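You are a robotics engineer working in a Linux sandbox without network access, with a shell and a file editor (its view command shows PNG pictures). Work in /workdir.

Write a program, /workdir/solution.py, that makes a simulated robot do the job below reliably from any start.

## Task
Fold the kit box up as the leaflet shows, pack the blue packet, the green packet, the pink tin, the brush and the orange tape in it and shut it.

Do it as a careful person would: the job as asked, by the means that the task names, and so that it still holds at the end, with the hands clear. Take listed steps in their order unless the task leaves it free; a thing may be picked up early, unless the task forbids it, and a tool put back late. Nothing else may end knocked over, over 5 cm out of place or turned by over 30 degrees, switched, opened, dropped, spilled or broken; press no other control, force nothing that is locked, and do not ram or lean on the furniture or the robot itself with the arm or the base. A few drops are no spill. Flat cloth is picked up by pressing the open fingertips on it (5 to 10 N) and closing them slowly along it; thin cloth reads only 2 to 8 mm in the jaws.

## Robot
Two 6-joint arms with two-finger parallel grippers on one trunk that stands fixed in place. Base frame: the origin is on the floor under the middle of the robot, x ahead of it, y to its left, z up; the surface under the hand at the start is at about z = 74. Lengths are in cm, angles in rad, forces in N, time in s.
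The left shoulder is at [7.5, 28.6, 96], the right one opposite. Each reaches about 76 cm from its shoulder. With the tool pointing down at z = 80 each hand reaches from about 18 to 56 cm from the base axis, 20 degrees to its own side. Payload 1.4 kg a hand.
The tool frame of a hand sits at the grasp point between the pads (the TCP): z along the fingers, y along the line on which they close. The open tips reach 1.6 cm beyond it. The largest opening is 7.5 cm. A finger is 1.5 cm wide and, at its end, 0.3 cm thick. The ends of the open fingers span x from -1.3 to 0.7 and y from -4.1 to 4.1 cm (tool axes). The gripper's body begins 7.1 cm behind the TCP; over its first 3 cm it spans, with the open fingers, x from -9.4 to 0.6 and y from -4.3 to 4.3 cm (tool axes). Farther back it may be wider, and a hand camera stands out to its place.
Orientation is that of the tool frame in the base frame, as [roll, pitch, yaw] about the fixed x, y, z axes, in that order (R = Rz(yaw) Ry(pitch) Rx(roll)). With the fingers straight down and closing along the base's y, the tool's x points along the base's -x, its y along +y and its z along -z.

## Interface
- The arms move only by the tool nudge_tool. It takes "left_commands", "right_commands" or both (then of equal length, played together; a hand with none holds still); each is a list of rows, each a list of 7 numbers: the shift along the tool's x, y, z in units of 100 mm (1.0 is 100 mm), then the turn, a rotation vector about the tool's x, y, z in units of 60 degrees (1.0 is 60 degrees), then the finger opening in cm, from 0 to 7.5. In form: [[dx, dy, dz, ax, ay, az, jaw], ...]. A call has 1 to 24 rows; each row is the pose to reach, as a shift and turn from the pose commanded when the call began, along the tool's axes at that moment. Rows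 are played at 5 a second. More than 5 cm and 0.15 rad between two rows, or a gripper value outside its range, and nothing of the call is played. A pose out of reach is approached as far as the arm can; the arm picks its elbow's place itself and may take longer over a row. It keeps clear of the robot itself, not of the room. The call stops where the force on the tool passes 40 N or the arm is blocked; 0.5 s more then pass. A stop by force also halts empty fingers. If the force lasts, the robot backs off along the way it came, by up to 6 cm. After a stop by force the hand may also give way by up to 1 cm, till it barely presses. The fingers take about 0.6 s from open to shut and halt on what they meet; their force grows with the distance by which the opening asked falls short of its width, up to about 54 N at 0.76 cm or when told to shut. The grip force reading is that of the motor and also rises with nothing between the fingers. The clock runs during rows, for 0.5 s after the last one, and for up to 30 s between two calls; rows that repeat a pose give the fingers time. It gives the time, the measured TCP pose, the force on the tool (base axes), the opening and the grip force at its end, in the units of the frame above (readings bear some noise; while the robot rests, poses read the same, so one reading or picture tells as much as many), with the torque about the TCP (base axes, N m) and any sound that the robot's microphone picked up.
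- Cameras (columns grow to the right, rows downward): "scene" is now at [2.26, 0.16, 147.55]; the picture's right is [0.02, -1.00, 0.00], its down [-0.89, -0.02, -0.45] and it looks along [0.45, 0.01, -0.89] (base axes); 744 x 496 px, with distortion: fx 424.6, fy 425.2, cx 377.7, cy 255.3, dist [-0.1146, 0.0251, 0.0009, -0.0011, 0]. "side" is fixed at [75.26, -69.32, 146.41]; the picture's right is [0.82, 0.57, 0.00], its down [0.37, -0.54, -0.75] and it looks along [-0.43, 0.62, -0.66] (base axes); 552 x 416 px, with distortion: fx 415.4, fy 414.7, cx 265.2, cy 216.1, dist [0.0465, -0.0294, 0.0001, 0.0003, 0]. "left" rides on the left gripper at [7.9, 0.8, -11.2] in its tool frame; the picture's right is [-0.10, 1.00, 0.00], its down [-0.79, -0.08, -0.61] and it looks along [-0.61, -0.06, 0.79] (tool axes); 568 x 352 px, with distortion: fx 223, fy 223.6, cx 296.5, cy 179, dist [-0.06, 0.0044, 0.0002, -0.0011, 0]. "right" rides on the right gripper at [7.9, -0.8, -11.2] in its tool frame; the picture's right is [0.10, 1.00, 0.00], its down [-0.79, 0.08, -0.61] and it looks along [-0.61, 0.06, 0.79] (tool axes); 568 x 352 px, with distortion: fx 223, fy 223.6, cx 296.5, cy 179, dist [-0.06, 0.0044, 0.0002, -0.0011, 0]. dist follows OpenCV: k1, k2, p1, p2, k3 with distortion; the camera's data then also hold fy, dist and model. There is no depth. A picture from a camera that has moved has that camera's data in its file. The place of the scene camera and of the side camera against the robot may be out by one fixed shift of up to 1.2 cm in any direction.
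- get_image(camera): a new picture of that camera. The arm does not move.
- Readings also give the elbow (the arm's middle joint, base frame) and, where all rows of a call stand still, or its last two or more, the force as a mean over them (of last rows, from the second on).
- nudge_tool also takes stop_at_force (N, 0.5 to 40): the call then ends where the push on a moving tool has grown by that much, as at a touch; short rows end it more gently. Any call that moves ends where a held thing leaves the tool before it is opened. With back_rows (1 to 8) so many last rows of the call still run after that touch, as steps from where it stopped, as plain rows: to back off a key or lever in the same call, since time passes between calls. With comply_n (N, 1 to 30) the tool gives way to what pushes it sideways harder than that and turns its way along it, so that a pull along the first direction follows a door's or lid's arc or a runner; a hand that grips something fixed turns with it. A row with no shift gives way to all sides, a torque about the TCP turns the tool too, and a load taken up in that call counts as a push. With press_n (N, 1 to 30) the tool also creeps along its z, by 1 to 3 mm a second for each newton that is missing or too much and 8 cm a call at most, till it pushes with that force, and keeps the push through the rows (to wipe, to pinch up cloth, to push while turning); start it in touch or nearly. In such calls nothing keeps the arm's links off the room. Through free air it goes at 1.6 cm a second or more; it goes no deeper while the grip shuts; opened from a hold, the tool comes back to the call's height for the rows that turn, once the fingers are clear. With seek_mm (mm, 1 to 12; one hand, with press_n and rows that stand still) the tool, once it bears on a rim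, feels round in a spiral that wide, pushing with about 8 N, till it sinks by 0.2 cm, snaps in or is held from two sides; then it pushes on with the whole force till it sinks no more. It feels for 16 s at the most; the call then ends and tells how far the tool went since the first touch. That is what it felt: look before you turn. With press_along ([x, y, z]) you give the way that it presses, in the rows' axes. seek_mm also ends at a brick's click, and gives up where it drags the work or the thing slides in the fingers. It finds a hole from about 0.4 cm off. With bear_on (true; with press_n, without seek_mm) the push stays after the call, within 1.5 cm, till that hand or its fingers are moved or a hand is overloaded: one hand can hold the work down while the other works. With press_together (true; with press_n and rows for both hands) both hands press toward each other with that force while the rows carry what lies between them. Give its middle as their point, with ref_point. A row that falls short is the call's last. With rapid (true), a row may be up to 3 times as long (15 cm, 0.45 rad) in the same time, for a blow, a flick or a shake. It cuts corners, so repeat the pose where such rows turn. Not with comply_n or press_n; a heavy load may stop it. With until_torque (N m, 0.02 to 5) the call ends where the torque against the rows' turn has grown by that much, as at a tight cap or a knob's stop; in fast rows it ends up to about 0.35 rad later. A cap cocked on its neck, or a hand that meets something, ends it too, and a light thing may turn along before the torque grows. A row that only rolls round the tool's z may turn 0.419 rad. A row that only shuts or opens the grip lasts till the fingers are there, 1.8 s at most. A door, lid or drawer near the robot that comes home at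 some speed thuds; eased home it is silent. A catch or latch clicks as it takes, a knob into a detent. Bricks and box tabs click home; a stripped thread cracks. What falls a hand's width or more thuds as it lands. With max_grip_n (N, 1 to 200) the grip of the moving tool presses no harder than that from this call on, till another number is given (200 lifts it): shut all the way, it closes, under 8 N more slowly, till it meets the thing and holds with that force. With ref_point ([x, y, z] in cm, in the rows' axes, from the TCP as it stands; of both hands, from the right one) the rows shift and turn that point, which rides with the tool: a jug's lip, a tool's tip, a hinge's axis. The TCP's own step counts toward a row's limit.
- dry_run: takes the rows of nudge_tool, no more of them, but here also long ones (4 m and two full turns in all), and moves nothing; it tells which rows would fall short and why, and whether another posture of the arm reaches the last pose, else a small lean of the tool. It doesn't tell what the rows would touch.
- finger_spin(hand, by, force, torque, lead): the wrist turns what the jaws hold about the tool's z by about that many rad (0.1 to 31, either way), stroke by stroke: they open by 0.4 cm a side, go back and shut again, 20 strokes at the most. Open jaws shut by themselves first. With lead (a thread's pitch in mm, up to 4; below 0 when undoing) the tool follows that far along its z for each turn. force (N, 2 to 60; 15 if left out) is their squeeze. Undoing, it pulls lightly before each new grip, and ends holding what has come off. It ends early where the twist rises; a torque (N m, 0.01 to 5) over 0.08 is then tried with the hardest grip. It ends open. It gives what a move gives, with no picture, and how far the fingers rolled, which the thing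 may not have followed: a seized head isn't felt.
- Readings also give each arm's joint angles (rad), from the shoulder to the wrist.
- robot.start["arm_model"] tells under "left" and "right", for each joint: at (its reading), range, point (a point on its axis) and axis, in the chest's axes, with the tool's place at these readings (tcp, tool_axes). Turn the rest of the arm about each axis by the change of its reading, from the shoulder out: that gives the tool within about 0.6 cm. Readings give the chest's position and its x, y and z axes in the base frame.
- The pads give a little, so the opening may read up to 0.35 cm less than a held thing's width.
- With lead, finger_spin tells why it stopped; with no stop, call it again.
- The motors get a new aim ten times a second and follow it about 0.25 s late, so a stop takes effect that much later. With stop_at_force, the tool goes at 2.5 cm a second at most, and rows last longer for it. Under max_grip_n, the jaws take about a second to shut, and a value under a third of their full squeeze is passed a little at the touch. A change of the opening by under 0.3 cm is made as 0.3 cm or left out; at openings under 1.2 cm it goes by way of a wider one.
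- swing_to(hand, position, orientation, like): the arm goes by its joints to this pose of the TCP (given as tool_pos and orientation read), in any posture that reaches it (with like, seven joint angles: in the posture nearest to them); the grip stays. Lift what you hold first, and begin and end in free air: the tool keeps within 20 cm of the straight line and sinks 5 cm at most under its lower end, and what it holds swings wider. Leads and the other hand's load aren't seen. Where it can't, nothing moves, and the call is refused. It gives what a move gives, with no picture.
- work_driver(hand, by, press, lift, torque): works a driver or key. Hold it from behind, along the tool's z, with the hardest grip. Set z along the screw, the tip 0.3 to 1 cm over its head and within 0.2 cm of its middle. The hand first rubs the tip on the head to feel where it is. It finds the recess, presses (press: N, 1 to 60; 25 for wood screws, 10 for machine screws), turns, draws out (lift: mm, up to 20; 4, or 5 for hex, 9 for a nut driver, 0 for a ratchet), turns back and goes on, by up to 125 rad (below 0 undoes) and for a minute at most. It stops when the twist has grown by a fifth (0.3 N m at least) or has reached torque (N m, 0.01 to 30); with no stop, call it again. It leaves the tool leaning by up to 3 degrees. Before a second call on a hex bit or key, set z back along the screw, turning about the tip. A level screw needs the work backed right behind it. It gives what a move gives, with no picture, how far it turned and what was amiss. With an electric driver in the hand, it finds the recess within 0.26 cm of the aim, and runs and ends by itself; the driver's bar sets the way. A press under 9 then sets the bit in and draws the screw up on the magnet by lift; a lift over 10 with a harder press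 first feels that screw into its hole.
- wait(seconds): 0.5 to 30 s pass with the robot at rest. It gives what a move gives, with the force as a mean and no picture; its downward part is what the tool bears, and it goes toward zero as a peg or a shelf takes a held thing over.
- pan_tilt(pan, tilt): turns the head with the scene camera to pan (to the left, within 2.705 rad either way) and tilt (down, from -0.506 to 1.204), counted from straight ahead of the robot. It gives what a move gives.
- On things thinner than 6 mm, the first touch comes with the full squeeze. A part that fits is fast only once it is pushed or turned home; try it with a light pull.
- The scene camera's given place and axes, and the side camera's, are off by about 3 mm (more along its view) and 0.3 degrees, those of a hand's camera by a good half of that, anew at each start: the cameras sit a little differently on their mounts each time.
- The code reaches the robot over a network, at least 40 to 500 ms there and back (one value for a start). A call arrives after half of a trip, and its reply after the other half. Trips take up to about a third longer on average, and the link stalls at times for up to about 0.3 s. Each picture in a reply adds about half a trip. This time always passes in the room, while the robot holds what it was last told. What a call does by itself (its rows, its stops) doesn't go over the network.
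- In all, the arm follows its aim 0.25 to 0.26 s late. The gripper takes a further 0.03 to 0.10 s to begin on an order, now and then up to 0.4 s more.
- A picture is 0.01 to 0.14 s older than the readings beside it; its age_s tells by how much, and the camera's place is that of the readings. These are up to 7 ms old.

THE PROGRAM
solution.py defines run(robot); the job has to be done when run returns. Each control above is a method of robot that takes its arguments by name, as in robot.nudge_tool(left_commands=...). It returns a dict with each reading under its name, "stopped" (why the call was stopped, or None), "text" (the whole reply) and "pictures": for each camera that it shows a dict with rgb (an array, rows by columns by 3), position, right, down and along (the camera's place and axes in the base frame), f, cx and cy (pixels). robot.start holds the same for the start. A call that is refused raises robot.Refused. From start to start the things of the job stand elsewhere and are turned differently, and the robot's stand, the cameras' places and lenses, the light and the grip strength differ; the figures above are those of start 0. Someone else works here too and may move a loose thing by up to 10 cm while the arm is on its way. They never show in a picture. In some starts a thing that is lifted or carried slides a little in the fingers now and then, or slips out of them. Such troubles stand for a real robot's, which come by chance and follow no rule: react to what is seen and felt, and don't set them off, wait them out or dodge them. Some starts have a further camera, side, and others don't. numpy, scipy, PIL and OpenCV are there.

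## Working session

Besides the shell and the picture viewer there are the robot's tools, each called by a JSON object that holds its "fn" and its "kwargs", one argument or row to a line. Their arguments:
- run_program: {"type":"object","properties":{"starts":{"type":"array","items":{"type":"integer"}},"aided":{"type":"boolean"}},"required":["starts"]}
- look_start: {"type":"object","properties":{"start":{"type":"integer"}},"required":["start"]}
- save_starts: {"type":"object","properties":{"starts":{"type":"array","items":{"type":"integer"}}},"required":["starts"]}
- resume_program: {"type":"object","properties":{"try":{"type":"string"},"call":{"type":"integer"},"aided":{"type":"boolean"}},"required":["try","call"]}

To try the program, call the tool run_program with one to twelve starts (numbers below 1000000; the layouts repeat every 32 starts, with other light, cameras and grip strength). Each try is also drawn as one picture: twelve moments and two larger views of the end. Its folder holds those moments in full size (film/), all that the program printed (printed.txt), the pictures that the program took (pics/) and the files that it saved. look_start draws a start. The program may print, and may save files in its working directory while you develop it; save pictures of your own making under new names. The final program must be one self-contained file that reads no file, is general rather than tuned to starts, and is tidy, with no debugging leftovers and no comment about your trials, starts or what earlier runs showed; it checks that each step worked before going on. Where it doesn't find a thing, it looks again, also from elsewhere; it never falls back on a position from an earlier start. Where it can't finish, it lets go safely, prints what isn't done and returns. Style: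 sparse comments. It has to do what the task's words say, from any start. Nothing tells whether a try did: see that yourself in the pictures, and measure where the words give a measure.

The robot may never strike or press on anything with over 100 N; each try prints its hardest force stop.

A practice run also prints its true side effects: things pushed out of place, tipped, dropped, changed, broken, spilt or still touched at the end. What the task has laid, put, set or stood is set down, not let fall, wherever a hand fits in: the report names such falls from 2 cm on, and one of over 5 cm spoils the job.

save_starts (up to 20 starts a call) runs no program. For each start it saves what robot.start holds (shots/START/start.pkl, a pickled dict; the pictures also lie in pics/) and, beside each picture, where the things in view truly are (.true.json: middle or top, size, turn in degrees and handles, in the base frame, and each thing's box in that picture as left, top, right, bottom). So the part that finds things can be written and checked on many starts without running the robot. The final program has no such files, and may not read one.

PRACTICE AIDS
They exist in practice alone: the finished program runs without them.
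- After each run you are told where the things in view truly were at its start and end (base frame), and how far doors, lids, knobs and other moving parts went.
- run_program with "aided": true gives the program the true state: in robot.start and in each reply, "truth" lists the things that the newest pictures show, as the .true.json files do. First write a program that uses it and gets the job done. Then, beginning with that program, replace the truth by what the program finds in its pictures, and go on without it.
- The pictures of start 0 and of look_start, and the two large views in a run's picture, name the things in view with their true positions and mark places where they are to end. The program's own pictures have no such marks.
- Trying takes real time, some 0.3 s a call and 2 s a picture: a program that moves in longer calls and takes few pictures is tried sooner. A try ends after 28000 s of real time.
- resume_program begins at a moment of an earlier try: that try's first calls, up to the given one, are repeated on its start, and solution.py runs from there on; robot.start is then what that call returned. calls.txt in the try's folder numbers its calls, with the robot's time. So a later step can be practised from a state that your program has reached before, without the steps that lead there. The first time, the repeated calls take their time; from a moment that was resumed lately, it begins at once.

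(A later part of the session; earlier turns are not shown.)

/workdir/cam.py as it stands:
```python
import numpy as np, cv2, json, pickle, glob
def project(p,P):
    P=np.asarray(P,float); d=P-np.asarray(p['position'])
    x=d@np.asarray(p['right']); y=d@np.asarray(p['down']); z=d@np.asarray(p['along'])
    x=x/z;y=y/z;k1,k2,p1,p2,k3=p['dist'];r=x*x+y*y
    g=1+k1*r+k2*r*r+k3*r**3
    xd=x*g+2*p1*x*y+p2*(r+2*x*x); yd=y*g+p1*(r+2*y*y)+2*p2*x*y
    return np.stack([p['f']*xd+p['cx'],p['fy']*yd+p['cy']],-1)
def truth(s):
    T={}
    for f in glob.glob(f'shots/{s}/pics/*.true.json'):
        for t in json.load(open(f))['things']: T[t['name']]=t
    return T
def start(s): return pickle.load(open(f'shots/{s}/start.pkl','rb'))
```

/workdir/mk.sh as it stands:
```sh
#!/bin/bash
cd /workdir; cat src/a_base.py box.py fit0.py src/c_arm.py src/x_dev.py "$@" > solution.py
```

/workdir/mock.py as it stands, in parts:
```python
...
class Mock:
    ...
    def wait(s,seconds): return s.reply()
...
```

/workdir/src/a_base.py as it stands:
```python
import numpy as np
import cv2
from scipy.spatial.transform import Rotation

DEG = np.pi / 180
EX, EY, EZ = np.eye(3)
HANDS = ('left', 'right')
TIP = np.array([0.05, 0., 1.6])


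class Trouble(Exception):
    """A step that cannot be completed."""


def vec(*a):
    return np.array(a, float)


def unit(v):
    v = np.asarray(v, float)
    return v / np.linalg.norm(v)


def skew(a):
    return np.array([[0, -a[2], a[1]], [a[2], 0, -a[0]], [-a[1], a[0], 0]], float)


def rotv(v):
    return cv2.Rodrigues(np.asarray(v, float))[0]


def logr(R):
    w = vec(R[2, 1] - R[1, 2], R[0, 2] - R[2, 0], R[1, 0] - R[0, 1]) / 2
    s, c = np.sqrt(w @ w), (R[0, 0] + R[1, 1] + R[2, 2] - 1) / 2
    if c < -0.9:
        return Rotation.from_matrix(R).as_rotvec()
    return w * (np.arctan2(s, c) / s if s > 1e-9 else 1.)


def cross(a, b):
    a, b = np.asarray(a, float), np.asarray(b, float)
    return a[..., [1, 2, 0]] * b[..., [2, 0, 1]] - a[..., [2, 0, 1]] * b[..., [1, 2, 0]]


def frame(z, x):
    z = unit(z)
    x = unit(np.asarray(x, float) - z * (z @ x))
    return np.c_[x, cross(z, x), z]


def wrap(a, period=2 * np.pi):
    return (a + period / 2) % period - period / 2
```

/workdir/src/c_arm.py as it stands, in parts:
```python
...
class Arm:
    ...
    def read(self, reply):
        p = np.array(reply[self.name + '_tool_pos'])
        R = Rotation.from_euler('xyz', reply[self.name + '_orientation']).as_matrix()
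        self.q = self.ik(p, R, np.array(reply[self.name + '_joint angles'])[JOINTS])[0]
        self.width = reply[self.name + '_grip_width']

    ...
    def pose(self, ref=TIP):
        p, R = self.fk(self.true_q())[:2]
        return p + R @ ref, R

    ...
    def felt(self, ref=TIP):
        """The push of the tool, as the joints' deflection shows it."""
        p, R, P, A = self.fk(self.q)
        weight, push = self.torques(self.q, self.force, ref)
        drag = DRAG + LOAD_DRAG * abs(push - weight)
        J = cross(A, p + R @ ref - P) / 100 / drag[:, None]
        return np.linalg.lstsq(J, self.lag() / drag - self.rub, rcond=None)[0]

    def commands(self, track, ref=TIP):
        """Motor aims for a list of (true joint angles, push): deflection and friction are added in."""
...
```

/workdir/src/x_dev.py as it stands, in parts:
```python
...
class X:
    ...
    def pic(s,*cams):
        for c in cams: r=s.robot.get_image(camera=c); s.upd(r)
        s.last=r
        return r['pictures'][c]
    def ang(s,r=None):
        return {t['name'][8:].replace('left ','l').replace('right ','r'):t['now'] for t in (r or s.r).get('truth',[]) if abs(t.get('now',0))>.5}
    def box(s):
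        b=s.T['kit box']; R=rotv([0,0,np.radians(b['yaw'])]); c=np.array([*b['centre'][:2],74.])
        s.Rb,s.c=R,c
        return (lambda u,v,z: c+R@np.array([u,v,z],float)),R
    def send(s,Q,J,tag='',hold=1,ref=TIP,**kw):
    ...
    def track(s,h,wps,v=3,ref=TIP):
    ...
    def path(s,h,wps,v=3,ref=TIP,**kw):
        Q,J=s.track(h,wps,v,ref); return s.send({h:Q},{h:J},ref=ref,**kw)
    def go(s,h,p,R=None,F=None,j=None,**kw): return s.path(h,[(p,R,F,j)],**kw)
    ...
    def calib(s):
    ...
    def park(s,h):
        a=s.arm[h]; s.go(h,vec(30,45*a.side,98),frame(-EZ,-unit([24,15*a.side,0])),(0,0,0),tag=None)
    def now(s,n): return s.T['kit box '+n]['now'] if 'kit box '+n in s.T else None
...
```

```bash
cd /workdir; cat > e13.py <<'EOF'
def run(robot):
    x=X(robot); x.calib(); x.park('left')
    B,Rb=x.box(); D=lambda *a:Rb@vec(*a)
    U=-12.3; Z=.3
    RR=frame(D(.3,.45,-.85),D(-1,0,0))
    x.go('right',B(-9,-3,8),RR,j=0,tag=None); x.path('right',[(B(-9,-3,1),),(B(-9,-3,.7),),(None,None,(0,0,-12))],v=1)
    J=3; ref=TIP+vec(0,J/2,0)
    x.go('left',B(U,15.3,9),frame(D(0,-.2,-1),D(-1,0,0)),j=J,tag=None,ref=ref)
    x.path('left',[(B(U,15.3,1),),(B(U,15.3,0),),(None,None,D(0,0,-2))],v=.5,ref=ref,tag='land')
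    z0=(Rb.T@(x.arm['left'].pose(ref)[0]-x.c))[2]
    x.path('left',[(B(U,14.6,z0),None,D(0,-3,-2.5)),(None,None,D(0,-5,-1))],v=.2,ref=ref,tag='push')
    def arc(a,N=5,f=1.5):
        c,s=np.cos(a*DEG),np.sin(a*DEG); return B(U,8.8+5.8*c,z0+5.8*s),None,D(0,-N*c-f*s,f*c-N*s)
    for a in (5,15,30,45,60): x.path('left',[arc(a-5),arc(a)],v=.4,ref=ref,tag=f'a{a}')
    x.path('left',[(B(U,14,5.8),None,(0,0,0))],v=.5,ref=ref,tag='rel')
    x.go('left',B(U,16.5,9),frame(D(0,-.3,-1),D(-1,0,0)),j=0,tag=None)
    x.path('left',[(B(U,16.5,1.2),),(B(U,13.7,1.2),),(B(U,12,2.5),),(B(U,10.5,3.5),)],v=.7,tag='a')
    x.go('left',B(U,14,3),v=1,tag=None,hold=3); print(x.ang())
    for v,z in ((9.3,3.5),(8,3.5),(7,3.2),(6,2.8),(5.5,2.1),(5,1.5),(5,1),(5,.6)):
        x.path('left',[(B(U,9.5,3.5),),(B(U,v,z),)],v=1,tag=f'v{v}')
        x.path('left',[(B(U,9.5,4),),(B(U,14,3),)],v=1.5,tag=None,hold=2); print(x.ang())
    print(x.ang(robot.wait(seconds=10)))
    x.pic('left')
    print(x.ang(robot.wait(seconds=30)))
EOF
./mk.sh e13.py; python3 mock.py 11 2>&1 | grep -i "short\|error\|calls\|line" | head
```

```text
calls 38
```

{"fn": "run_program", "kwargs": {
  "starts": [11],
  "aided": true
}}

```text
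start 11: the program ran to its end; ended at 137 s after 83 calls; force stops 0; side effects: wj kit is still touched; picture: runs/020_start11/film.png
truly, at the start (base frame, cm): kit box middle [49.5, -1.9, 74.1], turned 13.0 degrees; blue packet middle [43.0, -38.9, 74.9], turned -87.0 degrees; kit box inside top [49.4, -1.8, 74.3], turned 13.0 degrees; green packet middle [61.7, -36.9, 74.9], turned 159.0 degrees; pink tin middle [64.7, -28.5, 74.8], turned -102.0 degrees; brush middle [54.5, 52.0, 74.9], turned 142.0 degrees; orange tape middle [69.8, 36.7, 74.9], turned -47.0 degrees; kit box lid flap middle [41.7, 30.9, 74.1], turned to 0.0 degrees (shut 90.0, open 0.0); kit box left lid wing middle [32.7, 18.0, 74.1], turned to 0.0 degrees (shut 90.0, open 0.0); kit box lid middle [44.2, 20.4, 74.1], turned to 0.0 degrees (shut 90.0, open 0.0); kit box right lid wing middle [55.5, 23.4, 74.1], turned to 0.0 degrees (shut 90.0, open 0.0); kit box left front ear middle [39.8, -16.3, 74.1], turned to -0.0 degrees (shut 90.0, open 0.0)
truly, at the end (base frame, cm): kit box middle [49.5, -1.9, 74.1], turned 13.0 degrees; blue packet middle [43.0, -38.9, 74.9], turned -87.0 degrees; kit box inside top [49.4, -1.8, 74.3], turned 13.0 degrees; green packet middle [61.7, -36.9, 74.9], turned 159.0 degrees; pink tin middle [64.7, -28.5, 74.8], turned -102.0 degrees; brush middle [54.5, 52.0, 74.9], turned 142.0 degrees; orange tape middle [69.8, 36.7, 74.9], turned -47.0 degrees; kit box left back ear middle [34.4, 6.2, 75.3], turned to 24.2 degrees (shut 90.0, open 0.0); kit box left side middle [37.1, -4.9, 74.1], turned to 0.0 degrees (shut 90.0, open 0.0); kit box left front ear middle [39.8, -16.3, 74.2], turned to 0.0 degrees (shut 90.0, open 0.0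); kit box left lid wing middle [32.7, 18.0, 74.1], turned to 0.0 degrees (shut 90.0, open 0.0); kit box front wall middle [52.2, -13.4, 74.2], turned to 0.0 degrees (shut 90.0, open 0.0); kit box back wall middle [46.7, 9.5, 74.1], turned to 0.0 degrees (shut 90.0, open 0.0); kit box wall top middle [52.8, -16.2, 74.2], turned to -0.0 degrees (shut 90.0, open 0.0); kit box lid middle [44.1, 20.4, 74.2], turned to -0.0 degrees (shut 90.0, open 0.0); kit box inner wall middle [53.5, -18.9, 74.2], turned to -0.0 degrees (shut 90.0, open 0.0)
truly, parts that move: kit box lid flap turns from 90 (shut) to 0 (open) degrees: 0 at the start, 0 to 0 on the way, 0 at the end; kit box left lid wing turns from 90 (shut) to 0 (open) degrees: 0 at the start, 0 to 0 on the way, 0 at the end; kit box lid turns from 90 (shut) to 0 (open) degrees: 0 at the start, 0 to 0 on the way, -0 at the end; kit box right lid wing turns from 90 (shut) to 0 (open) degrees: 0 at the start, 0 to 0 on the way, 0 at the end; kit box left front ear turns from 90 (shut) to 0 (open) degrees: -0 at the start, -0 to -0 on the way, 0 at the end; kit box left side turns from 90 (shut) to 0 (open) degrees: 0 at the start, 0 to 0.1 on the way, 0 at the end; kit box back wall turns from 90 (shut) to 0 (open) degrees: -0 at the start, -0 to -0 on the way, 0 at the end; kit box left back ear turns from 90 (shut) to 0 (open) degrees: 0 at the start, 0 to 53.3 on the way, 24.2 at the end
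every row is in reach
cal left 4 [-1.05  0.89 -1.45  1.46 -1.11  1.34] [ 0.03  0.15 -0.06] 0.07
cal right 4 [-0.34 -1.83  1.42 -1.58 -1.    1.79] [ 0.23  0.09 -0.06] 0.04
 r [-9.   -3.04  0.8 ] e [-0.   -0.04  0.1 ] F [ -0.2   0.2 -12.7] w 0.0 {}
land l [-12.57  15.2   -0.15] e [-0.27 -0.1  -0.15] F [0.5 0.8 0.3] w 3.0 {}
push l [-12.45  14.39  -0.12] e [-0.15 -0.21  0.03] F [ 0.2 -4.5 -0.7] w 3.04 {}
a5 l [-12.5   14.34   0.65] e [-0.2  -0.24  0.3 ] F [ 0.3 -4.9  0. ] w 3.04 {'lback ear': 7.7}
a15 l [-12.48  14.19   1.45] e [-0.18 -0.21  0.1 ] F [ 0.3 -5.  -0.5] w 3.04 {'lback ear': 15.4}
a30 l [-12.5   13.75   2.56] e [-0.2  -0.07 -0.19] F [ 0.2 -4.7 -0.9] w 3.04 {'lback ear': 26.8}
a45 l [-12.52  13.01   3.69] e [-0.22  0.11 -0.26] F [ 0.2 -4.2 -0.6] w 3.04 {'lback ear': 39.9}
a60 l [-12.52  12.01   4.65] e [-0.22  0.31 -0.22] F [ 0.2 -3.9 -2.3] w 3.02 {'lback ear': 53.3}
rel l [-12.43  14.13   5.64] e [-0.13  0.13 -0.16] F [ 0.2 -0.3 -0.5] w 3.0 {'lback ear': 23.4}
a l [-12.58  12.86   2.88] e [-0.28  2.36 -0.62] F [-0.8 -4.3 -1.6] w 0.0 {'lback ear': 43.2}
{'lback ear': 24.3}
v9.3 l [-12.46   9.52   3.4 ] e [-0.16  0.22 -0.1 ] F [ 0.2 -0.6 -0.3] w 0.0 {'lback ear': 24.3}
{'lback ear': 24.3}
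v8 l [-12.51   8.28   3.26] e [-0.21  0.28 -0.24] F [ 0.2 -0.   0.9] w 0.0 {'lback ear': 24.3}
{'lback ear': 24.3}
v7 l [-12.66   7.37   3.11] e [-0.36  0.37 -0.09] F [0.3 0.1 1.4] w 0.0 {'lback ear': 24.3}
{'lback ear': 24.3}
v6 l [-12.47   6.2    2.69] e [-0.17  0.2  -0.11] F [ 0.2 -0.4 -0.2] w 0.0 {'lback ear': 24.3}
{'lback ear': 24.3}
v5.5 l [-12.64   5.91   1.77] e [-0.34  0.41 -0.33] F [ 0.2 -0.1  0.8] w 0.0 {'lback ear': 24.3}
{'lback ear': 24.3}
v5 l [-12.24   4.9    1.42] e [ 0.06 -0.1  -0.08] F [-0.   0.7  1.9] w 0.0 {'lback ear': 24.3}
{'lback ear': 24.2}
v5 l [-12.49   5.11   0.76] e [-0.19  0.11 -0.24] F [0.1 0.9 2.4] w 0.0 {'lback ear': 24.2}
{'lback ear': 24.2}
v5 l [-12.2    4.99   0.32] e [ 0.1  -0.01 -0.28] F [-0.2  0.5  1.1] w 0.0 {'lback ear': 24.2}
{'lback ear': 24.2}
{'lback ear': 24.2}
{'lback ear': 24.2}
```

```bash
cd /workdir; python3 - <<'EOF'
s=open('e13.py').read()
a=s.index("    for a in (5,15,30,45,60)")
s=s[:a]+'''    x.path('left',[arc(a) for a in (5,15,30,45,60,70)],v=.5,ref=ref,tag=f'a70')
    x.path('left',[(B(U,14,6.3),None,(0,0,0))],v=.5,ref=ref,tag='rel')
    x.go('left',B(U,16,7),frame(D(0,-.4,-1),D(-1,0,0)),tag=None,ref=ref)
    def arc(a,f=0,rho=4.8):
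        c,s=np.cos(a*DEG),np.sin(a*DEG); return B(U,8.8+rho*c+.15*s,z0+.15+rho*s-.15*c),None,D(0,-f*s,f*c)
    x.path('left',[(B(U,16,1.4),),arc(18)],v=.7,ref=ref,tag=None)
    for A in (80,95,110,125,140,155,170):
        x.path('left',[arc(a,1) for a in range(20,A+1,15)],v=1,tag=f'A{A}',ref=ref)
        x.path('left',[arc(a) for a in range(A,19,-15)],v=1.5,tag=None,hold=2,ref=ref); print(x.ang())
    print(x.ang(robot.wait(seconds=20)))
    x.pic('left')
'''
open('e13.py','w').write(s)
EOF
./mk.sh e13.py; python3 mock.py 11 2>&1 | grep -i "short\|error\|calls\|line" | head
```

```text
calls 29
```

{"fn": "run_program", "kwargs": {
  "starts": [11],
  "aided": true
}}

```text
start 11: the program ran to its end; ended at 113 s after 66 calls; force stops 0; side effects: wj kit is still touched; wj kit left back ear is still touched; picture: runs/021_start11/film.png
truly, at the start (base frame, cm): kit box middle [49.5, -1.9, 74.1], turned 13.0 degrees; blue packet middle [43.0, -38.9, 74.9], turned -87.0 degrees; kit box inside top [49.4, -1.8, 74.3], turned 13.0 degrees; green packet middle [61.7, -36.9, 74.9], turned 159.0 degrees; pink tin middle [64.7, -28.5, 74.8], turned -102.0 degrees; brush middle [54.5, 52.0, 74.9], turned 142.0 degrees; orange tape middle [69.8, 36.7, 74.9], turned -47.0 degrees; kit box lid flap middle [41.7, 30.9, 74.1], turned to 0.0 degrees (shut 90.0, open 0.0); kit box left lid wing middle [32.7, 18.0, 74.1], turned to 0.0 degrees (shut 90.0, open 0.0); kit box lid middle [44.2, 20.4, 74.1], turned to 0.0 degrees (shut 90.0, open 0.0); kit box right lid wing middle [55.5, 23.4, 74.1], turned to 0.0 degrees (shut 90.0, open 0.0); kit box left front ear middle [39.8, -16.3, 74.1], turned to -0.0 degrees (shut 90.0, open 0.0)
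truly, at the end (base frame, cm): kit box middle [49.5, -1.9, 74.1], turned 13.0 degrees; blue packet middle [43.0, -38.9, 74.9], turned -87.0 degrees; kit box inside top [49.4, -1.8, 74.3], turned 13.0 degrees; green packet middle [61.7, -36.9, 74.9], turned 159.0 degrees; pink tin middle [64.7, -28.5, 74.8], turned -102.0 degrees; brush middle [54.5, 52.0, 74.9], turned 142.0 degrees; orange tape middle [69.8, 36.7, 74.9], turned -47.0 degrees; kit box left back ear middle [34.6, 5.6, 76.3], turned to 47.9 degrees (shut 90.0, open 0.0); kit box left side middle [37.1, -4.9, 74.1], turned to 0.0 degrees (shut 90.0, open 0.0); kit box left front ear middle [39.8, -16.3, 74.2], turned to 0.0 degrees (shut 90.0, open 0.0); kit box left lid wing middle [32.7, 18.0, 74.1], turned to 0.0 degrees (shut 90.0, open 0.0); kit box front wall middle [52.1, -13.3, 74.2], turned to 0.0 degrees (shut 90.0, open 0.0); kit box back wall middle [46.8, 9.5, 74.1], turned to 0.0 degrees (shut 90.0, open 0.0); kit box wall top middle [52.8, -16.2, 74.2], turned to -0.0 degrees (shut 90.0, open 0.0); kit box lid middle [44.2, 20.4, 74.2], turned to -0.0 degrees (shut 90.0, open 0.0); kit box inner wall middle [53.5, -18.9, 74.2], turned to -0.0 degrees (shut 90.0, open 0.0)
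truly, parts that move: kit box lid flap turns from 90 (shut) to 0 (open) degrees: 0 at the start, 0 to 0 on the way, 0 at the end; kit box left lid wing turns from 90 (shut) to 0 (open) degrees: 0 at the start, 0 to 0 on the way, 0 at the end; kit box lid turns from 90 (shut) to 0 (open) degrees: 0 at the start, 0 to 0 on the way, -0 at the end; kit box right lid wing turns from 90 (shut) to 0 (open) degrees: 0 at the start, 0 to 0 on the way, 0 at the end; kit box left front ear turns from 90 (shut) to 0 (open) degrees: -0 at the start, -0 to -0 on the way, 0 at the end; kit box left side turns from 90 (shut) to 0 (open) degrees: 0 at the start, 0 to 0 on the way, 0 at the end; kit box back wall turns from 90 (shut) to 0 (open) degrees: -0 at the start, -0 to 0.1 on the way, 0 at the end; kit box left back ear turns from 90 (shut) to 0 (open) degrees: 0 at the start, 0 to 172 on the way, 47.9 at the end
every row is in reach
cal left 4 [-1.05  0.84 -1.4   1.45 -1.1   1.34] [ 0.03  0.14 -0.04] 0.07
cal right 4 [-0.28 -1.79  1.33 -1.51 -0.95  1.84] [ 0.24  0.07 -0.06] 0.04
 r [-8.98 -3.02  0.82] e [ 0.03 -0.02  0.12] F [  0.    0.5 -13.4] w 0.0 {}
land l [-12.54  15.17  -0.12] e [-0.24 -0.13 -0.12] F [0.4 0.8 0.2] w 3.0 {}
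push l [-12.48  14.4   -0.13] e [-0.18 -0.2  -0.01] F [ 0.2 -4.3  0.1] w 3.04 {}
a70 l [-12.47  10.86   5.32] e [-0.17  0.08 -0.01] F [ 0.3 -3.  -3.4] w 3.02 {'lback ear': 66.8}
rel l [-12.59  14.18   6.21] e [-0.29  0.18 -0.09] F [ 0.3 -0.4 -1.1] w 3.0 {'lback ear': 31.3}
A80 l [-12.39   9.95   4.67] e [-0.09  0.17 -0.06] F [-0.1 -0.7  1.2] w 3.01 {'lback ear': 74.9}
{'lback ear': 36.1}
A95 l [-12.5    8.43   4.76] e [-0.2  -0.1  -0.06] F [ 0.3 -0.1  1.6] w 3.0 {'lback ear': 93.0}
{'lback ear': 44.3}
A110 l [-12.44   7.37   4.51] e [-0.14  0.07 -0.09] F [ 0.1 -0.5  0.7] w 3.0 {'lback ear': 106.3}
{'lback ear': 41.9}
A125 l [-12.35   6.07   3.76] e [-0.05 -0.1  -0.29] F [-0.   0.1  0.9] w 3.0 {'lback ear': 125.0}
{'lback ear': 48.5}
A140 l [-12.41   5.06   3.02] e [-0.11 -0.16 -0.22] F [0.1 0.5 1.1] w 3.0 {'lback ear': 140.9}
{'lback ear': 51.2}
A155 l [-12.32   4.36   1.99] e [-0.02 -0.16 -0.2 ] F [-0.   0.7  0.8] w 3.0 {'lback ear': 156.0}
{'lback ear': 48.5}
A170 l [-12.33   4.03   0.79] e [-0.03 -0.07 -0.22] F [-0.   0.7  0.4] w 3.0 {'lback ear': 172.0}
{'lback ear': 50.0}
{'lback ear': 47.9}
```

```bash
cd /workdir; cat > e14.py <<'EOF'
def run(robot):
    x=X(robot); x.calib(); x.park('right')
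    B,Rb=x.box(); D=lambda *a:Rb@vec(*a)
    V=-2; RL=frame(D(-.1,-.65,-.75),D(-1,0,0))
    x.go('left',B(-5,4,8),RL,j=0,tag=None); x.path('left',[(B(-5,4,1),),(B(-5,4,.1),),(None,None,(0,0,-13))],v=1)
    J=2.5; ref=TIP+vec(0,J/2,0); h='right'
    x.go(h,B(-19,V-6,12),frame(D(.2,.3,-1),D(0,-1,0)),j=J,tag=None,ref=ref)
    x.path(h,[(B(-15.8,V,1),),(B(-15.8,V,.4),),(None,None,D(0,0,-2))],v=.5,ref=ref,tag='land')
    z0=(Rb.T@(x.arm[h].pose(ref)[0]-x.c))[2]
    x.path(h,[(B(-15.1,V,z0),None,D(3,0,-2.5))],v=.2,ref=ref,tag='slide')
    def arc(a,N=10,f=3):
        c,s=np.cos(a*DEG),np.sin(a*DEG); return B(-10.15-4.9*c,V,z0+4.9*s),None,D(N*c+f*s,0,f*c-N*s)
    def two(w,**k):
        Q,Jw=x.track(h,w,.4,ref); F=x.arm[h].force*[-.4,-.4,0]+[0,0,-13]; a=x.arm['left']; F0=a.force
        QL=a.commands([(x.way['left'][0],F0+(F-F0)*(i+1)/len(Q)) for i in range(len(Q))])
        x.send({h:Q,'left':QL},{h:Jw,'left':[0]},ref=ref,tag=None,**k); a=x.arm[h]; print(Rb.T@(a.pose(ref)[0]-x.c),(Rb.T@a.felt(ref)).round(1),x.ang(),x.T['kit box']['centre'],x.T['kit box']['yaw'])
    two([arc(0,f=-1)])
    for a,f in ((5,2),(12,4),(20,5),(30,5),(45,5),(60,5),(70,5)): two([arc(a,10 if a<50 else 7,f)])
    two([(B(-15,V,5.8),None,(0,0,0))])
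    x.go(h,B(-17,V,7),frame(D(.45,.3,-1),D(0,-1,0)),j=0,tag=None); ref=TIP
    def arc(a,f=0,rho=4.3):
        c,s=np.cos(a*DEG),np.sin(a*DEG); return B(-10.15-rho*c-.45*s,V,z0+.15+rho*s-.45*c),None,D(f*s,0,f*c)
    x.path(h,[(B(-17,V,1.4),),arc(18)],v=.7,tag=None)
    for A in (95,125,155,170):
        two([arc(a,4) for a in range(20,A+1,15)])
        two([arc(a) for a in range(A,19,-15)],hold=2)
    print(x.ang(robot.wait(seconds=20)))
    x.pic('left','side')
EOF
./mk.sh e14.py; python3 mock.py 11 2>&1 | grep -i "short\|error\|calls\|line" | head
```

```text
calls 38
```

{"fn": "run_program", "kwargs": {
  "starts": [11],
  "aided": true
}}

```text
start 11: the program ran to its end; ended at 135 s after 85 calls; force stops 0; side effects: wj kit is still touched; picture: runs/022_start11/film.png
truly, at the start (base frame, cm): kit box middle [49.5, -1.9, 74.1], turned 13.0 degrees; blue packet middle [43.0, -38.9, 74.9], turned -87.0 degrees; kit box inside top [49.4, -1.8, 74.3], turned 13.0 degrees; green packet middle [61.7, -36.9, 74.9], turned 159.0 degrees; pink tin middle [64.7, -28.5, 74.8], turned -102.0 degrees; brush middle [54.5, 52.0, 74.9], turned 142.0 degrees; orange tape middle [69.8, 36.7, 74.9], turned -47.0 degrees; kit box lid flap middle [41.7, 30.9, 74.1], turned to 0.0 degrees (shut 90.0, open 0.0); kit box left lid wing middle [32.7, 18.0, 74.1], turned to 0.0 degrees (shut 90.0, open 0.0); kit box lid middle [44.2, 20.4, 74.1], turned to 0.0 degrees (shut 90.0, open 0.0); kit box right lid wing middle [55.5, 23.4, 74.1], turned to 0.0 degrees (shut 90.0, open 0.0); kit box left front ear middle [39.8, -16.3, 74.1], turned to -0.0 degrees (shut 90.0, open 0.0)
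truly, at the end (base frame, cm): kit box middle [50.4, -1.0, 74.1], turned 19.0 degrees; blue packet middle [43.0, -38.9, 74.9], turned -87.0 degrees; kit box inside top [50.3, -0.8, 74.3], turned 19.0 degrees; green packet middle [61.7, -36.9, 74.9], turned 159.0 degrees; pink tin middle [64.7, -28.5, 74.8], turned -102.0 degrees; brush middle [54.5, 52.0, 74.9], turned 142.0 degrees; orange tape middle [69.8, 36.7, 74.9], turned -47.0 degrees; kit box left side middle [38.4, -5.1, 74.2], turned to 1.2 degrees (shut 90.0, open 0.0); kit box back wall middle [46.5, 10.1, 74.1], turned to 0.1 degrees (shut 90.0, open 0.0); kit box left back ear middle [34.6, 5.9, 74.2], turned to 0.0 degrees (shut 90.0, open 0.0); kit box left front ear middle [42.2, -16.2, 74.2], turned to -0.0 degrees (shut 90.0, open 0.0); kit box front wall middle [54.2, -12.0, 74.2], turned to 0.2 degrees (shut 90.0, open 0.0); kit box right side middle [62.4, 3.2, 74.2], turned to 0.1 degrees (shut 90.0, open 0.0); kit box lid middle [42.9, 20.7, 74.2], turned to -0.1 degrees (shut 90.0, open 0.0); kit box right back ear middle [58.6, 14.2, 74.2], turned to 0.1 degrees (shut 90.0, open 0.0); kit box left lid wing middle [31.7, 17.2, 74.2], turned to 0.0 degrees (shut 90.0, open 0.0)
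truly, parts that move: kit box lid flap turns from 90 (shut) to 0 (open) degrees: 0 at the start, 0 to 0 on the way, 0 at the end; kit box left lid wing turns from 90 (shut) to 0 (open) degrees: 0 at the start, 0 to 0 on the way, 0 at the end; kit box lid turns from 90 (shut) to 0 (open) degrees: 0 at the start, -0.1 to 0 on the way, -0.1 at the end; kit box right lid wing turns from 90 (shut) to 0 (open) degrees: 0 at the start, 0 to 0 on the way, 0 at the end; kit box left front ear turns from 90 (shut) to 0 (open) degrees: -0 at the start, -0 to -0 on the way, -0 at the end; kit box left side turns from 90 (shut) to 0 (open) degrees: 0 at the start, 0 to 1.5 on the way, 1.2 at the end; kit box back wall turns from 90 (shut) to 0 (open) degrees: -0 at the start, -0 to 0.1 on the way, 0.1 at the end; kit box left back ear turns from 90 (shut) to 0 (open) degrees: 0 at the start, 0 to 0.1 on the way, 0 at the end
every row is in reach
cal left 4 [-1.03  0.89 -1.44  1.42 -1.12  1.32] [ 0.03  0.14 -0.05] 0.07
cal right 4 [-0.33 -1.8   1.4  -1.59 -1.    1.8 ] [ 0.23  0.09 -0.08] 0.04
 l [-5.22  3.81  0.07] e [-0.22 -0.19 -0.03] F [  0.6   0.6 -13. ] w 0.0 {}
land r [-15.69  -1.97   0.48] e [0.11 0.03 0.07] F [-0.3 -0.1 -1.3] w 2.68 {}
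slide r [-15.18  -2.14   0.43] e [-0.08 -0.14 -0.04] F [ 3.1  0.2 -2.9] w 2.42 {}
  ! ['stopped in row 5 (right hand): the arm was blocked; the commanded pose is now the measured one']
[-13.74  -2.42   0.69] [-2.   0.2  2.9] {'lside': 1.5} [50.4, -0.9, 74.1] 19.0
[-6.54 -0.67  5.73] [ 2.6  0.8 -1.5] {'lside': 1.4} [50.4, -0.9, 74.1] 19.0
[-6.22 -0.69  6.97] [ 3.8  1.1 -3.4] {'lside': 1.4} [50.4, -0.9, 74.1] 19.0
[-5.85 -1.05  7.54] [ 1.4  0.9 -1.3] {'lside': 1.4} [50.4, -0.9, 74.1] 19.0
[-6.01 -1.5   7.64] [ 0.6  1.  -0.5] {'lside': 1.4} [50.4, -0.9, 74.1] 19.0
[-6.28 -1.43  7.82] [ 1.   0.4 -1.6] {'lside': 1.4} [50.4, -0.9, 74.1] 19.0
[-7.72 -1.92  6.57] [-0.   0.3  0.5] {'lside': 1.4} [50.4, -0.9, 74.1] 19.0
[-7.91 -2.15  6.14] [-0.   0.2  0.4] {'lside': 1.4} [50.4, -0.9, 74.1] 19.0
[-14.04  -2.17   5.81] [-2.7  0.2  3.1] {'lside': 1.4} [50.4, -0.9, 74.1] 19.0
[-7.81 -1.98  6.38] [-1.7 -0.   2.5] {'lside': 1.3} [50.4, -0.9, 74.1] 19.0
[-13.88  -2.02   1.79] [-2.8 -0.3  4.1] {'lside': 1.3} [50.4, -0.9, 74.1] 19.0
[-6.95 -2.28  4.74] [0.2 0.3 0.1] {'lside': 1.3} [50.4, -0.9, 74.1] 19.0
[-13.86  -1.83   1.73] [-1.9 -0.4  2.1] {'lside': 1.3} [50.4, -0.9, 74.1] 19.0
[-6.36 -2.27  2.28] [-1.4 -0.3  1.1] {'lside': 1.3} [50.4, -1.0, 74.1] 19.0
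[-13.91  -1.93   1.85] [-1. -0.  1.] {'lside': 1.3} [50.4, -1.0, 74.1] 19.0
[-6.58 -2.44  0.82] [-1.8 -0.2  1.4] {'lside': 1.3} [50.4, -1.0, 74.1] 19.0
[-13.74  -2.02   1.85] [-3.3 -0.3  4.6] {'lside': 1.3} [50.4, -1.0, 74.1] 19.0
{'lside': 1.2}
```

```bash
cd /workdir; cat > e15.py <<'EOF'
def run(robot):
    x=X(robot); x.calib(); x.park('left'); h='right'; a=x.arm[h]
    L=5.05; V=-4; P=13
    B,Rb=x.box(); D=lambda *a:Rb@vec(*a)
    def st(A,w,j,P=P):
        c,s=np.cos(A*DEG),np.sin(A*DEG); o=vec(10.15+L*c,V,.05+L*s); r=np.arcsin((o[2]-.3-.3*s)/w); R=frame(D(np.sin(r),0,-np.cos(r)),D(0,1,0))
        return B(*o)+R@vec(0,-w/2-2.7,0),R,D(0,0,-P),j
    ref=TIP-vec(0,2.7,0)
    p,R,F,j=st(0,7,7); p=p+D(.5,0,0)
    x.go(h,p+8*EZ,st(10,7,7)[1],j=7,tag=None,ref=ref); x.path(h,[(p+.7*EZ,R),(p,),(None,None,F)],v=.5,tag='land',ref=ref)
    print((Rb.T@a.pose()[1])[2,:2]/DEG)
    x.send({h:x.track(h,[st(0,6.3,6.1)],1,ref)[0]},{h:[6.1]},tag='pinch',hold=3,ref=ref); print(x.r['right_finger_force'])
    Q=[];J=[]
    for A,j in ((4,6.1),(8,5.75),(13,5.75),(18,5.4),(24,5.4),(30,5.05),(38,5.05),(46,4.7),(50,4.7)):
        q,_=x.track(h,[st(A,j+.2,j)],.9,ref); Q+=q; J+=[j]*len(q)
    x.send({h:Q},{h:J},tag='roll',ref=ref,hold=0); print(len(Q),x.r['right_finger_force'],x.r['right_wrist_torque'])
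    a.jaw=7.5; x.go(h,None,None,(0,0,-2),tag='open',hold=2,j=7.5,ref=ref)
    x.go(h,B(8,V,4),None,(0,0,0),tag=None,ref=ref); x.pic(h); B,Rb=x.box(); a0=x.now('right side')
    if a0<10: return
    J=2.5; ref=TIP+vec(0,J/2,0)
    x.go(h,B(16,V,6),frame(D(0,.1,-1),D(0,1,0)),j=J,tag=None,ref=ref)
    RL=frame(D(.55,-.4,-.75),D(-1,0,0))
    x.go('left',B(-1,V+3,12),RL,j=0,tag=None); x.path('left',[(B(-1,V+3,1),),(B(-1,V+3,.5),),(None,None,(0,0,-12))],v=1)
    def arc(A,N=0,f=0):
        c,s=np.cos(A*DEG),np.sin(A*DEG); p=B(10.15+5*c+.15*s,V,5*s-1) if A<=90 else B(10.15+4*c+.15*s,V,4*s-.15*c)
        return p,None,D(-N*c-f*s,0,f*c-N*s)
    def two(w,v=.6,**k):
        Q,Jw=x.track(h,w,v,ref); F=a.force*[-.4,-.4,0]+[0,0,-12]; b=x.arm['left']; F0=b.force
        QL=b.commands([(x.way['left'][0],F0+(F-F0)*(i+1)/len(Q)) for i in range(len(Q))])
        r=x.send({h:Q,'left':QL},{h:Jw,'left':[0]},ref=ref,tag=None,**k); print(Rb.T@(a.pose(ref)[0]-x.c),(Rb.T@a.felt(ref)).round(1),x.ang(),x.T['kit box']['centre'],x.T['kit box']['yaw'])
        if r['stopped']: raise Trouble
    x.go(h,B(16,V,5*np.sin(a0*DEG)-1),v=1,tag=None,ref=ref)
    two([arc(a0,1),arc(a0,3)])
    for A in (35,50,70,90): two([arc(A-8,3,3),arc(A,3 if A<80 else 0,3)])
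    for A in (110,130,150,170): two([arc(A-10,0,3),arc(A,0,3)])
    two([arc(A) for A in (150,130,110,90,75,60)],hold=2)
    print(x.ang(robot.wait(seconds=20)))
    x.pic('left','side')
EOF
./mk.sh e15.py; sed -i 's/s.start\[.truth.\]=list(truth(n).values());/s.start["truth"]=list(truth(n).values())+[dict(name="kit box %s side"%k,now=20) for k in ("left","right")];/' mock.py; python3 mock.py 12 2>&1 | grep -i "short\|error\|calls\|line" | head
```

```text
calls 28
```

{"fn": "run_program", "kwargs": {
  "starts": [12],
  "aided": true
}}

```text
start 12: the program ran to its end; ended at 46 s after 35 calls; force stops 0; side effects: none; picture: runs/023_start12/film.png
truly, at the start (base frame, cm): kit box middle [40.5, -7.0, 74.1], turned 1.0 degrees; blue packet middle [65.3, -30.3, 74.9], turned -83.0 degrees; kit box inside top [40.5, -6.9, 74.3], turned 1.0 degrees; green packet middle [30.5, -34.2, 74.9], turned -124.0 degrees; pink tin middle [51.6, -34.0, 74.8], turned 94.0 degrees; brush middle [43.1, 39.7, 74.9], turned -75.0 degrees; orange tape middle [44.0, 49.0, 74.9], turned 101.0 degrees; kit box lid flap middle [39.8, 26.7, 74.1], turned to 0.0 degrees (shut 90.0, open 0.0); clamp bar middle [55.0, -74.0, 74.5], turned 0.0 degrees; kit box left lid wing middle [28.3, 16.0, 74.1], turned to 0.0 degrees (shut 90.0, open 0.0); kit box inner wall middle [40.8, -24.5, 74.1], turned to -0.0 degrees (shut 90.0, open 0.0); kit box lid middle [40.0, 15.9, 74.1], turned to 0.0 degrees (shut 90.0, open 0.0); kit box wall top middle [40.7, -21.6, 74.1], turned to -0.0 degrees (shut 90.0, open 0.0); kit box left front ear middle [28.0, -19.0, 74.1], turned to -0.0 degrees (shut 90.0, open 0.0); kit box front wall middle [40.7, -18.7, 74.1], turned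 to -0.0 degrees (shut 90.0, open 0.0); kit box right lid wing middle [51.7, 16.5, 74.1], turned to 0.0 degrees (shut 90.0, open 0.0)
truly, at the end (base frame, cm): kit box middle [40.4, -7.0, 74.1], turned 1.0 degrees; blue packet middle [65.3, -30.3, 74.9], turned -83.0 degrees; kit box inside top [40.4, -6.9, 74.3], turned 1.0 degrees; green packet middle [30.5, -34.2, 74.9], turned -124.0 degrees; pink tin middle [51.6, -34.0, 74.8], turned 94.0 degrees; brush middle [43.1, 39.7, 74.9], turned -75.0 degrees; orange tape middle [44.0, 49.0, 74.9], turned 101.0 degrees; kit box right side middle [53.1, -6.8, 74.2], turned to 0.2 degrees (shut 90.0, open 0.0); kit box right front ear middle [53.3, -18.6, 74.2], turned to 0.2 degrees (shut 90.0, open 0.0); kit box front wall middle [40.5, -18.8, 74.2], turned to 0.3 degrees (shut 90.0, open 0.0); kit box wall top middle [40.6, -21.6, 74.2], turned to -0.0 degrees (shut 90.0, open 0.0); kit box inner wall middle [40.6, -24.5, 74.2], turned to -0.0 degrees (shut 90.0, open 0.0); kit box right back ear middle [52.9, 4.8, 74.2], turned to 0.0 degrees (shut 90.0, open 0.0); kit box back wall middle [40.2, 4.7, 74.2], turned to 0.0 degrees (shut 90.0, open 0.0); kit box left side middle [27.7, -7.2, 74.2], turned to 0.0 degrees (shut 90.0, open 0.0); kit box left front ear middle [27.9, -19.0, 74.2], turned to 0.0 degrees (shut 90.0, open 0.0)
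truly, parts that move: kit box lid flap turns from 90 (shut) to 0 (open) degrees: 0 at the start, 0 to 0 on the way, 0 at the end; kit box left lid wing turns from 90 (shut) to 0 (open) degrees: 0 at the start, 0 to 0 on the way, 0 at the end; kit box inner wall turns from 90 (shut) to 0 (open) degrees: -0 at the start, -0 to -0 on the way, -0 at the end; kit box lid turns from 90 (shut) to 0 (open) degrees: 0 at the start, 0 to 0 on the way, 0 at the end; kit box wall top turns from 90 (shut) to 0 (open) degrees: -0 at the start, -0 to -0 on the way, -0 at the end; kit box left front ear turns from 90 (shut) to 0 (open) degrees: -0 at the start, -0 to -0 on the way, 0 at the end; kit box front wall turns from 90 (shut) to 0 (open) degrees: -0 at the start, -0 to 0.3 on the way, 0.3 at the end; kit box right lid wing turns from 90 (shut) to 0 (open) degrees: 0 at the start, 0 to 0 on the way, 0 at the end
every row is in reach
cal left 4 [ 1.41 -1.91  1.6  -2.72  2.35 -0.13] [-0.08 -0.14 -0.02] 0.07
cal right 4 [-0.45 -0.1  -0.25 -0.07 -0.3   1.91] [ 0.12  0.03 -0.  ] 0.04
land r [ 9.42 -4.17  0.08] e [-0.09 -0.17 -0.2 ] F [ -0.1   0.2 -12.8] w 7.09 {}
[-0.   -2.29]
pinch r [ 9.38 -4.28  0.06] e [ 0.02 -0.28 -0.22] F [ -0.2   0.4 -13.1] w 6.23 {}
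6.0
roll r [ 9.1  -4.2   0.06] e [-0.58 -0.2  -0.29] F [  2.7   1.  -15.7] w 4.64 {}
21 0.1 [0.09, 0.23, -0.04]
open r [10.03 -4.21  1.01] e [ 0.36 -0.21  0.66] F [ 3.8  2.1 -7.3] w 7.49 {}
```

```bash
cd /workdir; ls; wc -l src/*.py box.py fit0.py e*.py mock.py; ls runs
```

```text
an1.py
an2.py
an3.py
an4.py
box.py
cam.py
e1.py
e10.py
e11.py
e12.py
e13.py
e14.py
e15.py
e2.py
e3.py
e4.py
e5.py
e6.py
e7.py
e8.py
e9.py
fit0.py
lib0.py
lib1.py
mk.sh
mock.py
mont.py
pics
runs
shots
solution.py
src
start0
v
   53 src/a_base.py
  111 src/c_arm.py
   96 src/x_dev.py
   27 box.py
   55 fit0.py
   29 e1.py
   35 e10.py
   16 e11.py
   25 e12.py
   24 e13.py
   28 e14.py
   38 e15.py
   17 e2.py
   36 e3.py
   18 e4.py
   22 e5.py
   37 e6.py
   26 e7.py
   31 e8.py
   34 e9.py
   44 mock.py
  802 total
003_start4
004_start12
005_start11
006_start11
006_start27
006_start4
007_start11
008_start11
009_start11
010_start11
011_start11
011_start27
012_start27
013_start27
014_start12
015_start12
016_start12
017_start12
018_start12
019_start11
020_start11
021_start11
022_start11
023_start12
```

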